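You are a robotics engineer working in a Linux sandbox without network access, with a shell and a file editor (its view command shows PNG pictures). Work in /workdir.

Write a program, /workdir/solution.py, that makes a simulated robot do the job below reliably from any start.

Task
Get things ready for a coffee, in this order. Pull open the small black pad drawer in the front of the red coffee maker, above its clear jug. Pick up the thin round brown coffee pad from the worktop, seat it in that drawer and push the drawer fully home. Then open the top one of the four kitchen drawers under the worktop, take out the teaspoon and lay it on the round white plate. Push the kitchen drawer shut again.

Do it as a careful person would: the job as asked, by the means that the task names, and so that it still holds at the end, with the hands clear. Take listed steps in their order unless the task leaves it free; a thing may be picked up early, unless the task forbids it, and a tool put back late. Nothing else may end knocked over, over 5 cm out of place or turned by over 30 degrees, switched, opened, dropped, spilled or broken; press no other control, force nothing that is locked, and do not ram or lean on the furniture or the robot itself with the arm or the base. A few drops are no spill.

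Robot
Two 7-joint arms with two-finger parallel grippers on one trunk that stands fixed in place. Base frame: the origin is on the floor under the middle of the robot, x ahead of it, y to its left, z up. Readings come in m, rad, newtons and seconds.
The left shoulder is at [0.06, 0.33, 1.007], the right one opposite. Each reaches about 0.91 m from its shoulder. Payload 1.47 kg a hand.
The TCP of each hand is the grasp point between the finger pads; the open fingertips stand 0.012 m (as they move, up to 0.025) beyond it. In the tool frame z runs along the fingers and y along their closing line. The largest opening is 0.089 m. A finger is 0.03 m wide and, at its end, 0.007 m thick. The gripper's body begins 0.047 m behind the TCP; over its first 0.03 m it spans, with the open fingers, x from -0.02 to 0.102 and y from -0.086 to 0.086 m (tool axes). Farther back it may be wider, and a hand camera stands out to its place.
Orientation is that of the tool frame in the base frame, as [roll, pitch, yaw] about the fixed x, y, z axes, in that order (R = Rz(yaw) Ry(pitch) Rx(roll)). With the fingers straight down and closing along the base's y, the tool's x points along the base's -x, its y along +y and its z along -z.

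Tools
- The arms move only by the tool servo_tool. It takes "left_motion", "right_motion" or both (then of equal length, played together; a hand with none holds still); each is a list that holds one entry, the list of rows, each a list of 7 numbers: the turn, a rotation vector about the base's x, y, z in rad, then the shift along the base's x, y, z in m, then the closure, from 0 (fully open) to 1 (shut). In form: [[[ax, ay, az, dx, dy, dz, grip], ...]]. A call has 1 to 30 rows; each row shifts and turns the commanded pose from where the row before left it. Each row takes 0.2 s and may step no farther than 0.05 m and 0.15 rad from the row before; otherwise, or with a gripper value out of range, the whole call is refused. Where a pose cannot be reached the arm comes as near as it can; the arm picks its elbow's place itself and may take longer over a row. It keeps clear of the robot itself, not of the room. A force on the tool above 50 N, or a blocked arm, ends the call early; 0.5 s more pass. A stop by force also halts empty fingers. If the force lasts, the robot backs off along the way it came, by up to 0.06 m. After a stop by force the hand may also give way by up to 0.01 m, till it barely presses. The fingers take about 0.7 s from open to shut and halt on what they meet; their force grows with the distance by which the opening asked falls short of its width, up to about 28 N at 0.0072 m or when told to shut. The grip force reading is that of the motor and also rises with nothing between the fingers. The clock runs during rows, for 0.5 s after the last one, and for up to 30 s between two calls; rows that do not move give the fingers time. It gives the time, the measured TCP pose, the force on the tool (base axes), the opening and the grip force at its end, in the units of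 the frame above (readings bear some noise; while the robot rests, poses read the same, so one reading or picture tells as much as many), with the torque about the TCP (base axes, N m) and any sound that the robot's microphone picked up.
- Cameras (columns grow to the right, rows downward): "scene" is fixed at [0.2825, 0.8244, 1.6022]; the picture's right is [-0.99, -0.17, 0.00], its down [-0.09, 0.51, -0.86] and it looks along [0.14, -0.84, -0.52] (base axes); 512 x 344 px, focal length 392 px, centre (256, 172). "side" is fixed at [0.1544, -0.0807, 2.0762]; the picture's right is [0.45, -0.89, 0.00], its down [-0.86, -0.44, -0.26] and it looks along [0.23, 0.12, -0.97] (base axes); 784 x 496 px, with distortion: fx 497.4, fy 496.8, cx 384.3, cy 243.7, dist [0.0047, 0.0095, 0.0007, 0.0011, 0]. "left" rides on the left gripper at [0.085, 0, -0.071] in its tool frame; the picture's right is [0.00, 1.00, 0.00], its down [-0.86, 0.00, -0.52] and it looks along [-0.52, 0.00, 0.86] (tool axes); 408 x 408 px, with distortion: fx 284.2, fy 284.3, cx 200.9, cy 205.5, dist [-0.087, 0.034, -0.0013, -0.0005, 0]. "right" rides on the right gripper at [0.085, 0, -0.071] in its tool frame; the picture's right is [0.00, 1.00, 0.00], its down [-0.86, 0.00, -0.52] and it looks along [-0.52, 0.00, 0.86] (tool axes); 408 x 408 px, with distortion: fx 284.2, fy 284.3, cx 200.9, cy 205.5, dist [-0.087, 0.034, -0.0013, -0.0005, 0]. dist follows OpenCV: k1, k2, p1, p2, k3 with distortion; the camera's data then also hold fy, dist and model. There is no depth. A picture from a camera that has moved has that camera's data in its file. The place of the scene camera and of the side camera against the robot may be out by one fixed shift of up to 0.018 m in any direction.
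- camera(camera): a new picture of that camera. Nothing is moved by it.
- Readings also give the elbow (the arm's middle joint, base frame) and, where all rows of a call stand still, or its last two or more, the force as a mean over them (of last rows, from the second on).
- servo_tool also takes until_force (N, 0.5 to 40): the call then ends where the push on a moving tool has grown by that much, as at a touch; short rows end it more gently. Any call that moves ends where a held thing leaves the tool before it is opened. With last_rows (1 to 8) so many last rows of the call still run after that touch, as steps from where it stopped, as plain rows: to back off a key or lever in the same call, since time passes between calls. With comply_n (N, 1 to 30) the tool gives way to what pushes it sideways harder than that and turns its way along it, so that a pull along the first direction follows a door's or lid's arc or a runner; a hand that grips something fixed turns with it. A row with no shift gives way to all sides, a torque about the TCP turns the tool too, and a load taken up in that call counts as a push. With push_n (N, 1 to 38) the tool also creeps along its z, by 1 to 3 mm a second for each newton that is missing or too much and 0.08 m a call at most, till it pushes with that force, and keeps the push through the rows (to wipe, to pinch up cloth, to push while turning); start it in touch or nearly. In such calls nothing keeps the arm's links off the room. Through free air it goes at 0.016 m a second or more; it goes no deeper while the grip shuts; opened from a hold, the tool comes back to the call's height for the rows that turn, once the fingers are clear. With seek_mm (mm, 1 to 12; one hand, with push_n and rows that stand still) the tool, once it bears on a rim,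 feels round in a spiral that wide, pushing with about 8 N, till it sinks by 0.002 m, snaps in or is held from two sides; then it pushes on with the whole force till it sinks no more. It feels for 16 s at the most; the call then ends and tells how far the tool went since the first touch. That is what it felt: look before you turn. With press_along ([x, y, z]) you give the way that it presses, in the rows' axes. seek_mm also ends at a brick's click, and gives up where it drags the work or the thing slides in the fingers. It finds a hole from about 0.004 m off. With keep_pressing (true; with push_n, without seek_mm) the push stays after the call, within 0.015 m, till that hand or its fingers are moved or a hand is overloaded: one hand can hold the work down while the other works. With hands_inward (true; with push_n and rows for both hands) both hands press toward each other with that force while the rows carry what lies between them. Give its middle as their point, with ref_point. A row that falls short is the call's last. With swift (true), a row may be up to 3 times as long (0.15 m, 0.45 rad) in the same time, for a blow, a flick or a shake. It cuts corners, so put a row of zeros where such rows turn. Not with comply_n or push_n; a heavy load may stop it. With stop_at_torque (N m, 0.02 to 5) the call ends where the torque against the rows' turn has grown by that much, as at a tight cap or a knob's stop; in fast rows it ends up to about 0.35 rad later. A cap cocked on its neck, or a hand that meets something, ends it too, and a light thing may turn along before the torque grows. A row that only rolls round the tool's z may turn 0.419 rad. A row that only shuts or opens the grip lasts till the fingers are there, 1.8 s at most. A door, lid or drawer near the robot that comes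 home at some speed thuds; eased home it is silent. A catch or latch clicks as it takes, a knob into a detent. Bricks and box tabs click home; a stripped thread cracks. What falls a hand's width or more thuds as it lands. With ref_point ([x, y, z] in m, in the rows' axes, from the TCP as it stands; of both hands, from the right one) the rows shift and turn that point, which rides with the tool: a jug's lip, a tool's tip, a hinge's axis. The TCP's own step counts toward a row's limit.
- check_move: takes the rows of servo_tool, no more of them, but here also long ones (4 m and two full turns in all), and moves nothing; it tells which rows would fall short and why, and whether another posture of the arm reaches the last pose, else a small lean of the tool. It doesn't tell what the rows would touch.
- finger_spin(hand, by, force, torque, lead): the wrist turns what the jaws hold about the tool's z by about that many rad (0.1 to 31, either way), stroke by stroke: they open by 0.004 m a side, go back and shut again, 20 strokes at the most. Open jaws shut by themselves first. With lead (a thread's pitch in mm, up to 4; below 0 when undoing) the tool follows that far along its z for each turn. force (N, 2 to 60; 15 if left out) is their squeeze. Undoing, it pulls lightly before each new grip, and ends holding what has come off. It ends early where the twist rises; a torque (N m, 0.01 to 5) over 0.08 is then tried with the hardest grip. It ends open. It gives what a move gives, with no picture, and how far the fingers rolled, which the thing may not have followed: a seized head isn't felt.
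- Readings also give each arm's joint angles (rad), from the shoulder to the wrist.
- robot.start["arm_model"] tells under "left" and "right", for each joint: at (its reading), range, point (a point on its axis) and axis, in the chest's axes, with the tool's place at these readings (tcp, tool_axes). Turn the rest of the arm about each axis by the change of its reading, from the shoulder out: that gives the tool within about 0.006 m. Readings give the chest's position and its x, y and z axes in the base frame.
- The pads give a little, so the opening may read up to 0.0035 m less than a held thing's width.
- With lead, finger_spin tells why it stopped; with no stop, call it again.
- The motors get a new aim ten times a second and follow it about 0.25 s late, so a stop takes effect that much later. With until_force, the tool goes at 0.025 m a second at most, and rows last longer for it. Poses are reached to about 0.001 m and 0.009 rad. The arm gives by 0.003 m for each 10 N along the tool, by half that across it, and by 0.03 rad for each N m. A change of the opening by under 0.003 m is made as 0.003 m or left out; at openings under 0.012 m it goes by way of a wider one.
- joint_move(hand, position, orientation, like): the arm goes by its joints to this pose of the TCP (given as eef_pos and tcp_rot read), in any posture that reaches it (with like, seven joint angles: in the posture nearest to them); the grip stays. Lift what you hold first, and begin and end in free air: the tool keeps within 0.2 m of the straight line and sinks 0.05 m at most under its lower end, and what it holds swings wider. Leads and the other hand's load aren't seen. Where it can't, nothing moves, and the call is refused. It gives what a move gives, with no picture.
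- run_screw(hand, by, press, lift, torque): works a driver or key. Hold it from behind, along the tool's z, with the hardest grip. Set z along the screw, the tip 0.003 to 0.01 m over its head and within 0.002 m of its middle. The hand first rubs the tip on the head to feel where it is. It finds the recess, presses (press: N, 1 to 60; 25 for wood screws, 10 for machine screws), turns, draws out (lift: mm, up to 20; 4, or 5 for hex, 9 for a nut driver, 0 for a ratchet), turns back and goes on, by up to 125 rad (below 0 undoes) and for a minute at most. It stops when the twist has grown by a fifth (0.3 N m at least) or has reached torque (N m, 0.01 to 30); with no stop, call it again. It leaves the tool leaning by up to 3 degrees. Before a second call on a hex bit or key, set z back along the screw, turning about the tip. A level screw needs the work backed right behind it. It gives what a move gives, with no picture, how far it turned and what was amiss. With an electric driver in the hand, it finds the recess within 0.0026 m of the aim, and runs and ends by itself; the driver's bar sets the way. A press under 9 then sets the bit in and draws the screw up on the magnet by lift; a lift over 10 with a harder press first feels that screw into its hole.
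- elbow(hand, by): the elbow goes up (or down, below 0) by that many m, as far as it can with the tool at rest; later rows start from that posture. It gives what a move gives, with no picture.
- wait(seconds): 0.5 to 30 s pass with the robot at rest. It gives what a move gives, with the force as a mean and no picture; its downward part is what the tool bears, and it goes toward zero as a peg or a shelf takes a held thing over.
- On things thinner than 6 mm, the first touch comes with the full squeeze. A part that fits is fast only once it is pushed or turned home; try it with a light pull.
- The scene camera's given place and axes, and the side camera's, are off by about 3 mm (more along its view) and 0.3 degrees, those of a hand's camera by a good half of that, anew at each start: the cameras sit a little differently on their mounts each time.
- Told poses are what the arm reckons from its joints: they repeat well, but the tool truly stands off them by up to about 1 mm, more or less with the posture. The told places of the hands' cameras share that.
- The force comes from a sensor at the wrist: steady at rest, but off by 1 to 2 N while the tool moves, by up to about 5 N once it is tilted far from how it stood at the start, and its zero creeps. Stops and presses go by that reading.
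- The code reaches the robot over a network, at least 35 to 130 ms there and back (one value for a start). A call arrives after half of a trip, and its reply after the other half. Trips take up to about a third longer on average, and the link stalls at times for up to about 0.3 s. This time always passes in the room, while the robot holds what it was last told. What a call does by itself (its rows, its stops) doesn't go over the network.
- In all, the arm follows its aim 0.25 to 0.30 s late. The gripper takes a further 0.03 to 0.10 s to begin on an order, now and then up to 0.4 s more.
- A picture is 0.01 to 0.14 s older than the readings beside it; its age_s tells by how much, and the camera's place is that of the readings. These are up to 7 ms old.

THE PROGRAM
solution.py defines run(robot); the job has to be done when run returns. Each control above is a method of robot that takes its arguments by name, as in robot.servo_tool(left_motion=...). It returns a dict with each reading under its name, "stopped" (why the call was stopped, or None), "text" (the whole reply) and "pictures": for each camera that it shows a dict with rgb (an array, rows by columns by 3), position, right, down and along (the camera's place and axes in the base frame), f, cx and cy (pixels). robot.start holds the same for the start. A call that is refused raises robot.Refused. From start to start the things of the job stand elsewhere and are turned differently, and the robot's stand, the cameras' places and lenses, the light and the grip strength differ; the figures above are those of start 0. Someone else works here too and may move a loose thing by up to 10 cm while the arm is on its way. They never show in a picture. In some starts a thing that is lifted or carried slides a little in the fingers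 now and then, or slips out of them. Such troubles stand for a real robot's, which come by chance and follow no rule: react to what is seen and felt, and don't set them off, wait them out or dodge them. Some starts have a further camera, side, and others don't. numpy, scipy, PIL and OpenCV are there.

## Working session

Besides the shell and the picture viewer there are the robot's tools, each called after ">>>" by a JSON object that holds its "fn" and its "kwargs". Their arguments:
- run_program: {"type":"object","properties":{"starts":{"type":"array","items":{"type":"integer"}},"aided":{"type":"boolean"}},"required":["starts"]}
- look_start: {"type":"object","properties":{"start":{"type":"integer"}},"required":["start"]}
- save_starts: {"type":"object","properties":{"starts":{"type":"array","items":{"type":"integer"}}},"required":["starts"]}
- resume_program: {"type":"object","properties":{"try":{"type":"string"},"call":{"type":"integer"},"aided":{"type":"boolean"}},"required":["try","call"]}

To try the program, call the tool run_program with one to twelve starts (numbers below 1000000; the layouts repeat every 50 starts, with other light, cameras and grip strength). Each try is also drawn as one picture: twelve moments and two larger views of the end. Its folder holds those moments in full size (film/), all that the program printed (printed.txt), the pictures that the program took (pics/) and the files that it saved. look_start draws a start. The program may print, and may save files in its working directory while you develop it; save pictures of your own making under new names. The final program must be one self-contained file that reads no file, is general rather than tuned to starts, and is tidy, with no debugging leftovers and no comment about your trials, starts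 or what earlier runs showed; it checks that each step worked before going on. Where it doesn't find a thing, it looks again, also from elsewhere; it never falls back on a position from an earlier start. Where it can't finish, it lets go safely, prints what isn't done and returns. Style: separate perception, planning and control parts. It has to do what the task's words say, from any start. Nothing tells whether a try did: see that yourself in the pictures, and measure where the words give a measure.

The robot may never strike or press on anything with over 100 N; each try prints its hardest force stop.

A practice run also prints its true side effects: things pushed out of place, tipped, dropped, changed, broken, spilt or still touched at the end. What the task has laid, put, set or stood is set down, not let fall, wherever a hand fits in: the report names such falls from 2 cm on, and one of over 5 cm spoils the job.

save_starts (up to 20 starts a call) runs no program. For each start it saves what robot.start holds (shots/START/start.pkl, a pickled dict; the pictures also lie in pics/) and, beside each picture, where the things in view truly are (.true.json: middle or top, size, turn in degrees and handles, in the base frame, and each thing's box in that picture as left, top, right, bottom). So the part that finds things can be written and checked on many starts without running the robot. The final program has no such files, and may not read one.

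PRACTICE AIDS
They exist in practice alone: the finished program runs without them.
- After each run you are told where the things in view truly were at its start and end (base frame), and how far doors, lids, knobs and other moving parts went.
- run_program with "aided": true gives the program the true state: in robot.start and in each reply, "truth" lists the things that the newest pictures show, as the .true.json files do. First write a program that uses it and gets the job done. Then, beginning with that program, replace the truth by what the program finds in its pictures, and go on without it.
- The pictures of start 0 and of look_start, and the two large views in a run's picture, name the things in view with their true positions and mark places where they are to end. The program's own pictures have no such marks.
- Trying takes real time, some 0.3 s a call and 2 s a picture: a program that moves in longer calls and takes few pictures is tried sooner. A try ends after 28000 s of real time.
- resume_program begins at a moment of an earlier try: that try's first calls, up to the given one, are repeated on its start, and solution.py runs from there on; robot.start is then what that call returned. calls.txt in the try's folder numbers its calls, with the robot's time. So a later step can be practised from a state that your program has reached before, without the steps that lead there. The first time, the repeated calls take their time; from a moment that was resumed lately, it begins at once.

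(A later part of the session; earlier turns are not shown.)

```bash
cd /workdir; for n in 32 35 40; do echo "=== $n"; sed -n '/STEP open the top/,$p' runs/059_start$n/log.txt | grep -E "WEDGE|SPOON|JOG|  !|HANDLE|wedge|ascend|descend|PLAN .* Pinch|PLATEBELOW" | cut -c1-135 | head -$([ $n = 32 ] && echo 48 || echo 60); done
```

```text
=== 32
  HANDLE err [1, 0, -1] -0.2 out 0 true 0 room 126
  JOG 100 out 141
  SPOON err None spoon [144, 98, -28] yaw -1 tilt 0 out 141
  JOG 100 out 142
  SPOON err None spoon [111, 98, -28] yaw -1 tilt 0 out 142
  JOG 100 out 142
  SPOON err ([-4, 0, -9], 176) spoon [58, 98, -28] yaw -2 tilt 0 out 142
  SPOON err ([1, 0, -9], 1) spoon [58, 98, -28] yaw -2 tilt 0 out 142
  JOG 71 out 142
  SPOON err ([4, -1, -9], 1) spoon [12, 98, -28] yaw -2 tilt 0 out 142
  JOG 27 out 142
  SPOON err ([5, 0, -9], 1) spoon [7, 97, -28] yaw -2 tilt 0 out 142
  PLAN right Pinch [-0.027, 0.436, 0.0, 0.0, 0.0, 1.0] 5.4 free -7 cpu 139
     descend r t 566.1 p [497, -157, 822] F [-0.2, 0.5, -0.6] w 0.0255 
     wedge r t 570.4 p [497, -157, 797] F [-0.2, -0.1, 0.0] w 0.0255 FELT
     wedge r t 571.8 p [497, -156, 796] F [0.8, 1.0, -0.8] w 0.0255 FELT
  WEDGE tip [-21.4  98.1  10.2] stub [ -1.3  98.  -15.1] gap 83
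     ascend r t 585.0 p [450, -110, 977] F [0.0, -0.4, 0.3] w 0.0259 
  SPOON err ([5, -2, -9], 1) spoon [7, 98, -28] yaw -2 tilt 0 out 142
  PLAN right Pinch [-0.027, 0.436, 0.0, 0.0, 0.0, 1.0] 5.42 free -7 cpu 147
     descend r t 619.0 p [495, -158, 822] F [-0.4, 0.8, -0.5] w 0.0255 
     wedge r t 623.5 p [495, -158, 797] F [-0.2, 0.4, -0.2] w 0.0255 FELT
     wedge r t 624.7 p [495, -157, 797] F [-0.3, 0.5, -0.3] w 0.0255 FELT
  WEDGE tip [-21.8  96.4  10.5] stub [ -1.5  96.  -14.9] gap 83
     ascend r t 637.6 p [450, -112, 976] F [-0.1, -0.5, 0.3] w 0.0259 
  SPOON err ([6, -1, -9], 1) spoon [7, 98, -28] yaw -2 tilt 0 out 142
  PLAN right Pinch [-0.029, 0.436, 0.0, 0.0, 0.0, 1.0] 5.48 free -7 cpu 155
     descend r t 672.8 p [496, -158, 822] F [-0.6, 0.5, -0.7] w 0.0255 
     wedge r t 677.3 p [496, -158, 797] F [0.3, 0.3, -0.5] w 0.0255 FELT
     wedge r t 678.7 p [496, -157, 796] F [0.7, 1.0, -1.2] w 0.0255 FELT
  WEDGE tip [-21.3  97.1  10.3] stub [ -1.4  96.6 -15. ] gap 83
     ascend r t 691.8 p [450, -111, 976] F [-0.2, -0.4, 0.2] w 0.0259 
  SPOON err ([5, -2, -9], 0) spoon [7, 98, -28] yaw -2 tilt 0 out 142
  PLAN right Pinch [-0.028, 0.436, 0.0, 0.0, 0.0, 1.0] 5.44 free -7 cpu 164
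     descend r t 723.6 p [496, -158, 822] F [-0.7, 0.4, -1.0] w 0.0255 
     wedge r t 728.2 p [496, -158, 796] F [-0.5, 0.3, -0.1] w 0.0255 FELT
     wedge r t 729.5 p [496, -157, 796] F [-0.4, 0.7, -0.4] w 0.0255 FELT
  WEDGE tip [-21.1  97.1  10.1] stub [ -1.4  97.2 -15.2] gap 83
     ascend r t 742.9 p [450, -112, 976] F [-0.2, -0.3, -0.2] w 0.0259 
  SPOON err ([5, -1, -9], -1) spoon [7, 97, -28] yaw -2 tilt 0 out 142
  PLAN right Pinch [-0.028, 0.436, 0.0, 0.0, 0.0, 1.0] 5.42 free -7 cpu 173
     descend r t 776.5 p [497, -157, 822] F [-0.5, 0.4, -0.7] w 0.0255 
     wedge r t 780.8 p [497, -157, 797] F [-0.4, 0.6, -1.0] w 0.0255 FELT
     wedge r t 782.2 p [498, -156, 797] F [0.0, 0.8, -1.0] w 0.0255 FELT
  WEDGE tip [-20.7  98.7  10.6] stub [ -1.3  98.2 -14.6] gap 83
     ascend r t 795.3 p [450, -112, 975] F [-0.2, -0.2, 0.0] w 0.0259 
  SPOON err ([5, -2, -9], 0) spoon [7, 98, -28] yaw -2 tilt 0 out 142
  PLAN right Pinch [-0.028, 0.436, 0.0, 0.0, 0.0, 1.0] 5.44 free -7 cpu 182
=== 35
  HANDLE err [1, 0, 0] 0.2 out 0 true 0 room 128
  SPOON err ([0, -1, -8], 1) spoon [0, 136, -29] yaw 141 tilt 0 out 142
  PLAN right Pinch [0.02, -0.436, 0.0, 3.142, 0.0, 1.0] 6.12 free -7 cpu 48
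     descend r t 242.5 p [532, -50, 825] F [0.2, 0.1, 0.1] w 0.0256 
     wedge r t 247.5 p [533, -49, 796] F [0.9, 0.3, 0.3] w 0.026 FELT
     wedge r t 248.9 p [533, -49, 796] F [1.1, 0.6, -0.3] w 0.0256 FELT
  WEDGE tip [-20.4 150.3   8.1] stub [ -0.4 149.1 -17.3] gap 83
     ascend r t 251.2 p [532, -50, 811] F [0.2, 0.1, 0.2] w 0.0 stopped in row 4 (right hand): the held thing left the tool; the comman
     ascend r t 262.7 p [490, -6, 978] F [0.3, 0.0, 0.4] w 0.026 
  SPOON err ([1, 1, -8], -1) spoon [3, 135, -29] yaw 133 tilt 0 out 142
  JOG 13 out 142
  SPOON err ([3, -1, -8], -3) spoon [-2, 135, -29] yaw 133 tilt 18 out 142
  PLAN right Pinch [0.019, -0.436, 0.0, 3.142, 0.0, 1.0] 5.92 free -7 cpu 66
     descend r t 351.4 p [534, -46, 825] F [0.2, 0.3, 0.2] w 0.0264 
     wedge r t 355.9 p [534, -46, 799] F [0.5, -0.4, 0.4] w 0.0264 FELT
     wedge r t 357.7 p [535, -46, 796] F [0.9, 0.4, 0.4] w 0.0264 FELT
  WEDGE tip [-21.  153.5   8.3] stub [ -0.4 152.  -17.1] gap 83
     ascend r t 371.2 p [495, -7, 977] F [0.2, 0.1, 0.1] w 0.026 
  SPOON err ([0, 0, -8], 0) spoon [10, 153, -29] yaw 132 tilt 13 out 142
  JOG 21 out 142
  SPOON err ([2, -1, -8], -3) spoon [1, 155, -29] yaw 134 tilt 18 out 142
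  PLAN right Pinch [0.024, -0.436, 0.0, 3.142, 0.0, 1.0] 6.14 free -7 cpu 89
     descend r t 465.7 p [551, -29, 824] F [0.1, 0.5, 0.1] w 0.0256 
     wedge r t 470.5 p [552, -29, 796] F [1.1, 0.0, 0.5] w 0.0256 FELT
     wedge r t 472.0 p [553, -28, 796] F [1.1, 0.3, 0.1] w 0.0256 FELT
  WEDGE tip [-21.  178.4   8.2] stub [ -0.8 177.2 -17.2] gap 83
     ascend r t 484.5 p [509, 12, 976] F [0.3, 0.1, -0.3] w 0.002 
  PLATEBELOW err [6, -4, 0] 28
  HANDLE err [0, 0, 0] 0.2 out 1 true 0 room 128
=== 40
  HANDLE err [4, 0, -2] -0.2 out 0 true 0 room 144
  SPOON err ([1, -4, -10], -4) spoon [49, -174, -27] yaw 21 tilt 0 out 155
  JOG 69 out 155
  SPOON err ([4, 1, -10], 3) spoon [-16, -172, -27] yaw 20 tilt 13 out 155
  PLAN right Pinch [-0.022, 0.297, 0.0, 0.0, 0.0, 1.0] 2.22 free 4 cpu 72
     descend r t 417.2 p [553, 8, 821] F [0.6, 0.3, 0.2] w 0.026 
     wedge r t 422.7 p [553, 8, 788] F [0.3, 0.4, 0.3] w 0.026 FELT
     wedge r t 424.2 p [554, 8, 788] F [0.7, 0.2, 0.0] w 0.026 FELT
  WEDGE tip [ -41.3 -179.1    2.9] stub [  -5.4 -179.   -26.3] gap 96
     ascend r t 436.3 p [514, -30, 974] F [-0.5, -0.6, -1.0] w 0.0032 
  PLATEBELOW err [1, -4, -2] 92
  HANDLE err [-1, 0, -2] -0.2 out 4 true 0 room 144
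```

```bash
cd /workdir; ls; wc -l src/*; cat dev/build.sh; cat src/d_spoon.py
```

```text
__pycache__
dev
old
pics
runs
shots
solution.py
src
start0
view
   138 src/a_geometry.py
   117 src/b_shapes.py
   478 src/c_perception.py
   178 src/d_planning.py
   281 src/d_scene.py
   152 src/d_spoon.py
   227 src/e_control.py
   207 src/f_scout.py
   346 src/g_job.py
  2124 total
#!/bin/bash
cd /workdir; python3 - "$@" <<'P'
import sys
parts=['src/'+n+'.py' for n in 'a_geometry b_shapes c_perception d_planning d_scene d_spoon e_control f_scout g_job'.split()]+sys.argv[1:]
open('solution.py','w').write('\n\n\n'.join(open(p).read().strip('\n') for p in parts)+'\n')
P
python3 -m py_compile solution.py
# ======================================================================================
# Planning: getting the teaspoon out of the drawer
# ======================================================================================

SPOON_OPENING = 0.026
CLEAR_HEIGHT = 0.045  # of the fingertips over the worktop, once they are out of the drawer
CARRY_HEIGHT = 0.085  # so that a spoon which sags in the fingers still passes over the plate's rim
NARROWEST_GAP = 0.078  # of the drawer, through which the fingertips get down to the spoon's arched neck
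WEDGE_DEPTH = 0.035  # of the last part of the way down through such a gap, where the hand rubs on both sides
LANE = TRAY_HALF_WIDTH - 0.08  # no farther from the drawer's middle does the spoon cross the worktop's edge


def hand_clearance(poses, balls, boxes):
    return (distances(poses.carry(balls[:, :3]), boxes) - balls[:, 3]).min(-1)


def stacked(poses):
    return Pose(np.array([pose.position for pose in poses]), np.array([pose.axes for pose in poses]))


def way_out(scene, pose, balls, wedged):
    """Poses from one in the drawer up to the clear height, on the clearest way; or None.

    The hand rises level by level, and between levels may shift across the gap and turn the spoon:
    into line with the gap or, if the hand is wedged in it, front end up."""
    first = pose.shifted(WEDGE_DEPTH * UP) if wedged else pose.backed(0.016 / -pose.axes[2, 2])
    rise = max(0.001, scene.kitchen.origin[2] + CLEAR_HEIGHT - first.carry(balls[:FINGERTIP_BALLS, :3])[:, 2].min())
    rises = np.linspace(0, rise, 2 + int(rise / 0.015))
    shifts, turns = np.arange(-44, 13) * 0.005, rad(np.arange(-9, 10) * 10)
    axes = Rotation.from_rotvec(np.outer(turns, scene.kitchen.axes[:, 1] if wedged else UP)).as_matrix() @ first.axes
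    effort = 0.012 * np.arange(-6, 7)[:, None] ** 2 + 0.24 * np.arange(-1, 2) ** 2
    boxes, costs = scene.obstacles(), []
    for level in rises:
        if costs:
            before = ndimage.grey_erosion(costs[-1], structure=-effort, mode="constant", cval=np.inf)
        else:
            before = np.where((shifts[:, None] == 0) & (turns == 0), 0.0, np.inf)
        cells = np.nonzero(np.isfinite(before))
        free = hand_clearance(Pose(first.position + level * UP + shifts[cells[0], None] * scene.kitchen.inward,
                                   axes[cells[1]]), balls, boxes)
        before[cells] += np.where(free > TIGHTEST, cramp(free), np.inf)
        if not np.isfinite(before).any():
            return None
        costs.append(before)
    way, cell = [], np.unravel_index(costs[-1].argmin(), costs[-1].shape)
    for index in reversed(range(len(rises))):
        way.append(Pose(first.position + rises[index] * UP + shifts[cell[0]] * scene.kitchen.inward, axes[cell[1]]))
        below = np.pad(costs[index - 1], ((6, 6), (1, 1)), constant_values=np.inf)
        steps = below[cell[0]:cell[0] + 13, cell[1]:cell[1] + 3] + effort
        cell = np.add(cell, np.unravel_index(steps.argmin(), effort.shape)) - (6, 1)
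    return [pose] + way[::-1]


def rest_of(way, pose):
    """The poses of a rising or falling way that still lie ahead of this pose."""
    sign = np.sign(way[-1].position[2] - way[0].position[2])
    return [ahead for ahead in way[:-1] if sign * (ahead.position[2] - pose.position[2]) > 0.003] + way[-1:]


class Pinch(namedtuple("Pinch", "along lean side roll twist wedged", defaults=[False])):
    """A hold on the spoon: so far from its middle, leaning along it and to its side.

    With a twist, the closing fingers first turn the spoon by that much."""

    def held(self, spoon):
        """Where the spoon lies once the fingers have shut on it."""
        return Frame(spoon.to_base((self.along, 0, 0)), spoon.heading + self.twist).moved((-self.along, 0, 0))

    def pose(self, held):
        axes = Rotation.from_rotvec(self.side * held.inward).as_matrix() @ tool_axes(held.heading, self.lean, self.roll)
        ahead = 0.6 * FINGER_HALF_WIDTH * np.cos(self.lean) * np.clip(self.lean / rad(25), -1, 1)
        tips = (self.along + ahead, 0.005 * np.tan(self.side), lowest_corner(axes, SPOON_OPENING))
        return tips_at(held.to_base(tips), axes, SPOON_OPENING)

    def penalty(self):
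        return 30 * abs(self.along + 0.012) + abs(self.lean) + 3 * abs(self.side) + 4 * abs(self.twist)


def pinches_with(leans, sides, twists):
    """All pinches of the spoon's handle with these angles, in degrees."""
    return [Pinch(*values)
            for values in product((-0.012, -0.028, 0.005), rad(leans), rad(sides), rad([0, 180]), rad(twists))]


PLAIN_PINCHES = pinches_with([0, -15, 15, -30, 30], [0], [0])
AWKWARD_PINCHES = pinches_with(range(-40, 41, 10), range(-16, 17, 8), range(-24, 25, 12))


def wedged_pinch(scene, spoon):
    """A pinch through a gap that is hardly wider than the hand, and the frame in which it will hold the spoon.

    The hand stands square to the drawer and leans back, so that the drawer's front passes between its body and its
    camera. That leaves it one place across the gap; None if the spoon's handle does not cross that place."""
    kitchen, slack = scene.kitchen, scene.gap() - NARROWEST_GAP
    inward = spoon.inward @ kitchen.inward
    facing = np.sign(inward)
    pinch = Pinch(0.0, facing * np.interp(slack, (0.006, 0.018), rad([25, 17])), 0.0, np.arccos(facing), 0.0, True)
    heading = kitchen.heading + pinch.roll
    place = -kitchen.to_local(pinch.pose(Frame(kitchen.origin, heading)).carry(HAND_BACK))[0, 0] - 0.001 - slack / 4
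    along = (place - kitchen.to_local(spoon.origin)[0]) / inward
    if abs(inward) < np.cos(rad(50)) or not -0.045 < along < 0.028:
        return None
    crossing = Frame(spoon.to_base((along, 0, 0)), heading)
    along = facing * min(facing * along, scene.drawer().to_local(crossing.origin)[0] - TRAY_FRONT - SPOON[-1, 0])
    return crossing.moved((-along, 0, 0)), pinch._replace(along=along)


def pinch_sketches(scene, spoon, pinches, least):
    """Pinches that the hand has room for, each with a rough way to the plate to judge the reach by."""
    poses = [pinch.pose(pinch.held(spoon)) for pinch in pinches]
    free = hand_clearance(stacked(poses), hand_balls(SPOON_OPENING), scene.obstacles() + scene.beside(spoon.origin))
    penalties = np.array([pinch.penalty() for pinch in pinches]) + cramp(free)
    options = []
    for index in [index for index in np.argsort(penalties) if free[index] > least][:60]:
        for hand, swing in product(HANDS, rad([-75, 0, 75])):
            laid = pinches[index].pose(Frame(scene.plate, spoon.heading + swing))
            options.append(Option(hand, [poses[index], poses[index].shifted(0.2 * UP), laid], SPOON_OPENING,
                                  penalties[index], dict(hold=pinches[index])))
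    return options


def carrying_options(scene, spoon, pinch):
    """Go in to the pinch and out again, and carry the spoon to the plate, never over the floor."""
    held = pinch.held(spoon)
    hold = pinch.pose(held)
    outline = held.to_base(SPOON_OUTLINE)
    if pinch.wedged:  # the fingertips stop short of the floor, so the spoon hangs lower in them
        outline = np.vstack([outline, outline - 0.016 * UP])
    outline = (outline - hold.position) @ hold.axes
    balls = hand_balls(SPOON_OPENING)
    if scene.in_drawer(spoon.origin):
        way = way_out(scene, hold, np.vstack([balls, np.pad(outline, ((0, 0), (0, 1)))]), pinch.wedged)
    else:
        way = [hold.shifted(rise * UP) for rise in (0, 0.025, CLEAR_HEIGHT)]
    if way is None:
        return []
    free, turned, options = way[pinch.wedged:], hold.gap_to(way[-1])[1][2], []
    top = Pose(way[-1].position + (CARRY_HEIGHT - CLEAR_HEIGHT) * UP, hold.turned(turned).axes)
    penalty = pinch.penalty() + cramp(hand_clearance(stacked(free), balls, scene.obstacles()).min())
    x, _, z = scene.handle.to_local(top.position)
    lane = np.clip(scene.handle.to_local(scene.plate)[1], -LANE, LANE)
    crossing = scene.handle.to_base([(-0.04, lane, z), (0.06, lane, z)]) if x < 0 else []
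    for hand, swing in product(HANDS, rad(np.arange(-120, 121, 20))):
        heading = held.heading + turned + swing
        laid = pinch.pose(Frame(scene.plate, heading))
        stops = [top.position, *crossing, np.append(laid.position[:2], top.position[2])]
        carry = [Pose(stop, top.axes).turned(angle) for stop, angle in zip(stops, np.linspace(0, swing, len(stops)))]
        options.append(Option(hand, free[::-1] + free[1:] + carry + [laid], SPOON_OPENING, penalty + 0.3 * abs(swing),
                              dict(hold=pinch, way=way, carry=carry, heading=heading)))
    return options
```

```bash
cd /workdir; cat src/g_job.py
```

```text
# ======================================================================================
# The job
# ======================================================================================

Step = namedtuple("Step", "words act check attempts")


class Job:
    """The steps. Each begins by looking, ends with the hand open and clear, and has a check of its own."""
    HOME = 0.008  # as near to shut as the cameras can tell
    OUT = BASKET_TRAVEL - 0.012

    def __init__(self, robot):
        self.scene = Scene()
        self.mover = Mover(robot, self.scene)
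        self.arms = self.mover.arms
        self.scout = Scout(self.mover, robot.start["pictures"])
        self.spoon = self.pad_in_basket = self.pad_taken_at = None
        self.laid = False
        self.tried = Counter()
        self.misses = []  # places at which the fingers failed to get the pad

    def achieve(self, step):
        for _ in range(step.attempts):
            try:
                step.act()
            except Trouble as trouble:
                print(f"Trying to {step.words}: {trouble}.")
                if isinstance(trouble, Hopeless):
                    break
            with suppress(Trouble):
                if step.check():
                    return True
        return False

    def begin(self, options, obstacles=None):
        option = self.mover.begin(options, obstacles)
        if option is None:
            raise Trouble("no hand has room and reach for it")
        return option

    def slide(self, options, motion):
        """Grip a part of a drawer and move it by motion(hand, way); gives how far it has moved."""
        arms, option = self.arms, self.begin(options, self.scene.fixtures())
        hand, (_, first, last, clear), thickness = option.hand, option.poses, option.notes["thickness"]
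        try:
            if not arms.line(hand, first, step=arms.SLOW, until_force=8):
                raise Trouble("the fingers met something on their way to the drawer")
            if abs(arms.clamp(hand) - thickness) > 0.005:
                raise Trouble("the fingers missed the drawer")
            motion(hand, last.position - first.position)
            if abs(arms.width(hand) - thickness) > 0.005:
                raise Trouble("the drawer slipped from the fingers")
            return arms.pose(hand).position - first.position
        finally:
            arms.set_width(hand, option.width)
            arms.go(hand, arms.pose(hand).shifted(clear.position - last.position))

    def set_down(self, hand, opening):
        """Lower what the hand holds till it is borne, and open the fingers; tells whether it was held till then."""
        height = self.scene.kitchen.to_local(self.arms.pose(hand).position)[2] - finger_reach(self.arms.width(hand))
        if self.arms.holding(hand) and not self.arms.feel(hand, -max(height - PLATE_RIM, 0) * UP, 2.5, step=0.004):
            self.arms.feel(hand, -0.2 * UP, 2.5)
        held = self.arms.holding(hand)
        self.arms.set_width(hand, opening)
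        return held

    # The coffee maker

    def open_basket(self):
        if self.scene.kitchen is None:
            self.scout.worktop()
        self.scout.maker()
        self.slide(tab_options(self.scene, BASKET_TRAVEL - 0.002), self.arms.slide)

    def basket_is_open(self):
        if self.scene.maker:
            self.scout.basket()
        return self.scene.basket_out >= self.OUT

    def seat_pad(self):
        """Carry the pad into the basket; or else lay it flat, slide it to where the fingers have room, or nudge it."""
        scene = self.scene
        if scene.basket_out < self.OUT:
            return self.open_basket()
        if self.pad_in_basket is not None:
            self.tried["nudge"] += 1
            return self.slide_pad(self.pad_in_basket, scene.basket().to_base(BASKET_FLOOR * UP))
        if propped := self.pad_taken_at is not None and self.tried["righting"] < 3 and self.scout.propped_pad():
            return self.right_pad(*propped)
        pad, rims = self.scout.pad()
        missed = any(np.linalg.norm(pad - place) < 0.01 for place in self.misses)
        if option := not missed and self.mover.begin(pad_options(scene, pad, rims)):
            return self.carry_pad(option, pad)
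        if self.tried["slide"] >= 3:
            raise Hopeless("the fingers find no room round the pad")
        self.tried["slide"] += 1
        goal = roomy_place(scene, pad, rims)
        if scene.under_basket(pad):
            self.shut_basket()
        self.slide_pad(pad, goal)

    def slide_pad(self, pad, goal):
        hand = self.begin(dragging_options(self.scene, pad, goal)).hand
        try:
            self.arms.drag(hand, goal - pad)
        finally:
            self.arms.go(hand, self.arms.pose(hand).shifted(0.04 * UP), step=0.01)

    def right_pad(self, pad, rims):
        """Lay a pad that has slipped and is propped on something back where it was taken from."""
        self.tried["righting"] += 1
        option = self.begin(righting_options(pad, rims, self.pad_taken_at))
        arms, hand, (_, hold, *carry, _) = self.arms, option.hand, option.poses
        try:
            if not arms.line(hand, hold, step=0.004, until_force=3):
                arms.go(hand, arms.pose(hand).shifted(0.004 * UP))
            if arms.pose(hand).position[2] < hold.position[2] + 0.009:
                arms.set_width(hand, 0.0)
            if not (arms.holding(hand) and arms.line(hand, *carry, step=0.015)):
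                raise Trouble("the pad did not come free")
            self.scout.last_seen["coffee pad"] = self.pad_taken_at
        finally:
            self.set_down(hand, PAD_OPENING)
            arms.go(hand, arms.pose(hand).shifted(0.04 * UP), step=0.01)

    def grip_pad(self, hand, hold):
        """Feel for the worktop beside the pad and shut the fingers just above it; tells whether they hold the pad."""
        arms = self.arms
        arms.go(hand, hold.shifted(0.035 * UP))
        arms.feel(hand, -0.05 * UP, 4, step=0.004)
        if arms.pose(hand).position[2] > hold.position[2] + 0.007:
            return False
        arms.go(hand, arms.pose(hand).shifted(0.0048 * UP), step=0.003)
        return -0.008 < arms.set_width(hand, 0.0) - 2 * PAD_RADIUS < 0.0015

    def carry_pad(self, option, pad):
        arms, hand, (_, hold, lifted, *carry, seat) = self.arms, option.hand, option.poses
        seen = self.scout.pad_ahead(hand, pad)
        if seen is None or np.linalg.norm(seen - pad) > 0.015:
            raise Trouble("the pad is no longer where it was")
        hold = hold.shifted((seen - pad) / 2)
        try:
            if not self.grip_pad(hand, hold):
                self.misses.append(pad)
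                raise Trouble("the fingers missed the pad")
            if self.pad_taken_at is None:
                self.pad_taken_at = pad
            if not (arms.line(hand, lifted, step=0.015) and arms.line(hand, *carry, step=0.025) and arms.holding(hand)):
                self.scout.last_seen["coffee pad"] = arms.pose(hand).position
                raise Trouble("the pad did not get to the drawer")
            arms.go(hand, carry[-1])
            arms.feel(hand, seat.position - arms.pose(hand).position, 3, step=0.004)
            arms.set_width(hand, 2 * PAD_RADIUS + 0.007)
            arms.set_width(hand, 2 * PAD_RADIUS - 0.002)
        except Trouble:
            self.set_down(hand, PAD_OPENING)
            raise
        finally:
            arms.go(hand, arms.pose(hand).shifted(0.04 * UP), step=0.01)

    def pad_is_seated(self):
        """Whether the pad lies in the basket's middle or, once nudged, at least on its floor."""
        pad = self.pad_in_basket = self.scout.basket()
        play = 0.015 if self.tried["nudge"] else 0.008
        return pad is not None and np.abs(self.scene.basket().to_local(pad)[:2]).max() < play

    def shut_basket(self):
        self.slide(tab_options(self.scene, 0.0), partial(self.arms.slide_home, forces=(4, 8, 16)))
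        self.scene.basket_out = 0.0

    def basket_is_shut(self):
        self.scout.maker()
        return self.scene.basket_out < self.HOME

    # The kitchen drawer

    def slide_drawer(self, options, end, motion):
        scene = self.scene
        try:
            scene.drawer_out -= self.slide(options(scene, end), motion) @ scene.handle.inward
        except Trouble:
            self.scout.drawer()
            raise

    def open_drawer(self):
        """Pull the handle till a hand gets at the drawer's front from above, and then that.

        Where the robot's stand leaves little room, the drawer comes out right up to it."""
        scene, arms = self.scene, self.arms
        if scene.handle is None:
            self.scout.handle()
        end = min(scene.drawer_room(), WIDE_OPEN)
        if end < HANDLE_FREE:
            return self.slide_drawer(handle_options, end + 0.012, arms.slide_to_touch)
        if scene.drawer_out < RIM_FREE - 0.01:
            self.slide_drawer(handle_options, RIM_FREE, arms.slide)
        self.slide_drawer(rim_options, end, arms.slide)

    def drawer_is_open(self):
        scene = self.scene
        return scene.handle is not None and scene.drawer_out > min(scene.drawer_room(), WIDE_OPEN) - 0.015

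    def shut_drawer(self):
        if self.scene.drawer_out > HANDLE_FREE + 0.015:
            self.slide_drawer(rim_options, RIM_FREE, self.arms.slide)
        self.slide_drawer(handle_options, 0.0, partial(self.arms.slide_home, forces=(28, 40)))

    def drawer_is_shut(self):
        self.scout.drawer()
        return self.scene.drawer_out < self.HOME

    # The teaspoon

    def lay_spoon(self):
        """Carry the spoon to the plate, or else get it to where a hand has room for that."""
        if self.scene.gap() < NARROWEST_GAP:
            raise Hopeless("the drawer meets the robot's stand before a hand fits in")
        self.spoon = self.scout.plate() or self.scout.spoon(self.spoon)
        if self.spoon is None:
            return self.jog_spoon(0.1)
        self.spoon = self.scene.settled(self.spoon)
        depth = self.scene.too_deep(self.spoon.origin)
        option = self.begin_pinch(PLAIN_PINCHES, EASY)
        if option is None and abs(depth) > 0.012 and self.tried["jog"] < 5:
            return self.jog_spoon(depth)
        if option := option or self.begin_pinch(AWKWARD_PINCHES, TIGHTEST) or self.begin_wedged_pinch():
            return self.carry_spoon(option)
        if not self.scene.in_drawer(self.spoon.origin):
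            raise Trouble("no hand has room to get at the teaspoon")
        self.jog_spoon(0.07)  # against the drawer's front, which turns it

    def jog_spoon(self, shift):
        """Rock the drawer so that the spoon slides forward by about that much."""
        if self.tried["jog"] >= 9:
            raise Hopeless("the teaspoon does not come into reach")
        end = self.scene.drawer_out - 0.095
        self.tried["jog"] += 1
        options = rim_options if end > RIM_FREE - 0.01 else handle_options
        back = self.arms.slide_to_touch if self.scene.drawer_room() < HANDLE_FREE else self.arms.slide
        self.slide_drawer(options, end, partial(self.arms.jog, shift=shift, back=back))
        if self.spoon:
            self.spoon = Frame(self.spoon.origin - shift * self.scene.handle.inward, self.spoon.heading)

    def begin_pinch(self, pinches, least):
        """Go to the start of the best pinch that has that clearance and has not failed; gives its option, or None."""
        sketches = pinch_sketches(self.scene, self.spoon, [pinch for pinch in pinches if not self.tried[pinch]], least)
        plans = [carrying_options(self.scene, self.spoon, pinch)
                 for pinch in self.mover.planner.holds(sketches, self.arms.joints(), 20)]
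        for options in sorted(filter(None, plans), key=lambda options: options[0].penalty):
            if option := self.mover.begin(options):
                self.tried[option.notes["hold"]] += 1
                return option
        return None

    def begin_wedged_pinch(self):
        plan = self.scene.in_drawer(self.spoon.origin) and wedged_pinch(self.scene, self.spoon)
        return plan and self.mover.begin(carrying_options(self.scene, *plan))

    def descend(self, hand, way, pinch):
        """Go down the way until the fingertips touch, or the hand sits in the gap."""
        if not self.arms.line(hand, *rest_of(way[:0:-1], self.arms.pose(hand)), step=0.005, until_force=7):
            raise Trouble("the hand met something on its way down")
        if pinch.wedged:
            self.arms.wedge(hand, way[0].position[2] - 0.006)
        else:
            self.arms.feel(hand, way[0].backed(-0.008).position - self.arms.pose(hand).position, 3)

    def ascend(self, hand, way):
        return self.arms.line(hand, *rest_of(way[1:], self.arms.pose(hand)), step=0.005, until_force=8)

    def lift_spoon(self, hand, way, pinch):
        """Go down the way, pinch the spoon and bring it up. If that fails, the hand comes up empty."""
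        arms = self.arms
        try:
            self.descend(hand, way, pinch)
            if pinch.side:
                arms.set_width(hand, 0.013)
                arms.feel(hand, -0.008 * UP, 3)
            arms.set_width(hand, 0.0)
            if not arms.holding(hand):
                raise Trouble("the fingers missed the teaspoon")
            if not (self.ascend(hand, way) and arms.holding(hand)):
                raise Trouble("the teaspoon did not come up")
        except Trouble:
            if arms.holding(hand):
                with suppress(Trouble):
                    self.descend(hand, way, pinch)
            arms.set_width(hand, SPOON_OPENING)
            self.ascend(hand, way)
            raise

    def follow_plate(self, hand):
        """Keep the hand over the plate's middle, if the plate has been moved."""
        for _ in range(2):
            moved = self.scout.plate_below(hand) - self.scene.plate
            if np.linalg.norm(moved) < 0.03:
                return
            self.scene.plate = self.scene.plate + moved
            self.arms.go(hand, self.arms.pose(hand).shifted(moved), step=0.025)

    def carry_spoon(self, option):
        arms, hand = self.arms, option.hand
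        self.lift_spoon(hand, option.notes["way"], option.notes["hold"])
        try:
            if not (arms.line(hand, *option.notes["carry"], step=0.025) and arms.holding(hand)):
                raise Trouble("the teaspoon did not get to the plate")
            self.follow_plate(hand)
        finally:
            self.spoon = Frame(self.scene.ground_under(arms.pose(hand).position), option.notes["heading"])
            above = arms.pose(hand)
            self.laid = self.set_down(hand, SPOON_OPENING)
            arms.go(hand, above)

    def spoon_is_on_plate(self):
        spoon = self.laid and self.scout.plate()
        return bool(spoon) and np.linalg.norm(spoon.origin - self.scene.plate) < 0.045

    def carry_out(self):
        """Do the steps in their order; gives the words of those that are not done."""
        errands = [(Step("pull open the pad drawer", self.open_basket, self.basket_is_open, 3),
                    Step("seat the coffee pad in its drawer", self.seat_pad, self.pad_is_seated, 9),
                    Step("push the pad drawer home", self.shut_basket, self.basket_is_shut, 3)),
                   (Step("open the top kitchen drawer", self.open_drawer, self.drawer_is_open, 4),
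                    Step("lay the teaspoon on the plate", self.lay_spoon, self.spoon_is_on_plate, 15),
                    Step("push the kitchen drawer shut", self.shut_drawer, self.drawer_is_shut, 3))]
        undone = []
        for opening, *rest in errands:
            if undone or not self.achieve(opening):
                undone += [opening, *rest]
            else:
                undone += [step for step in rest if not self.achieve(step)]
        for hand in HANDS if self.scene.kitchen else ():
            with suppress(Trouble):
                self.mover.park(hand)
        return [step.words for step in undone]


def run(robot):
    undone = Job(robot).carry_out()
    if undone:
        print(f"Not done: {'; '.join(undone)}.")
    else:
        print("The pad is in the coffee maker and the teaspoon is on the plate.")
```

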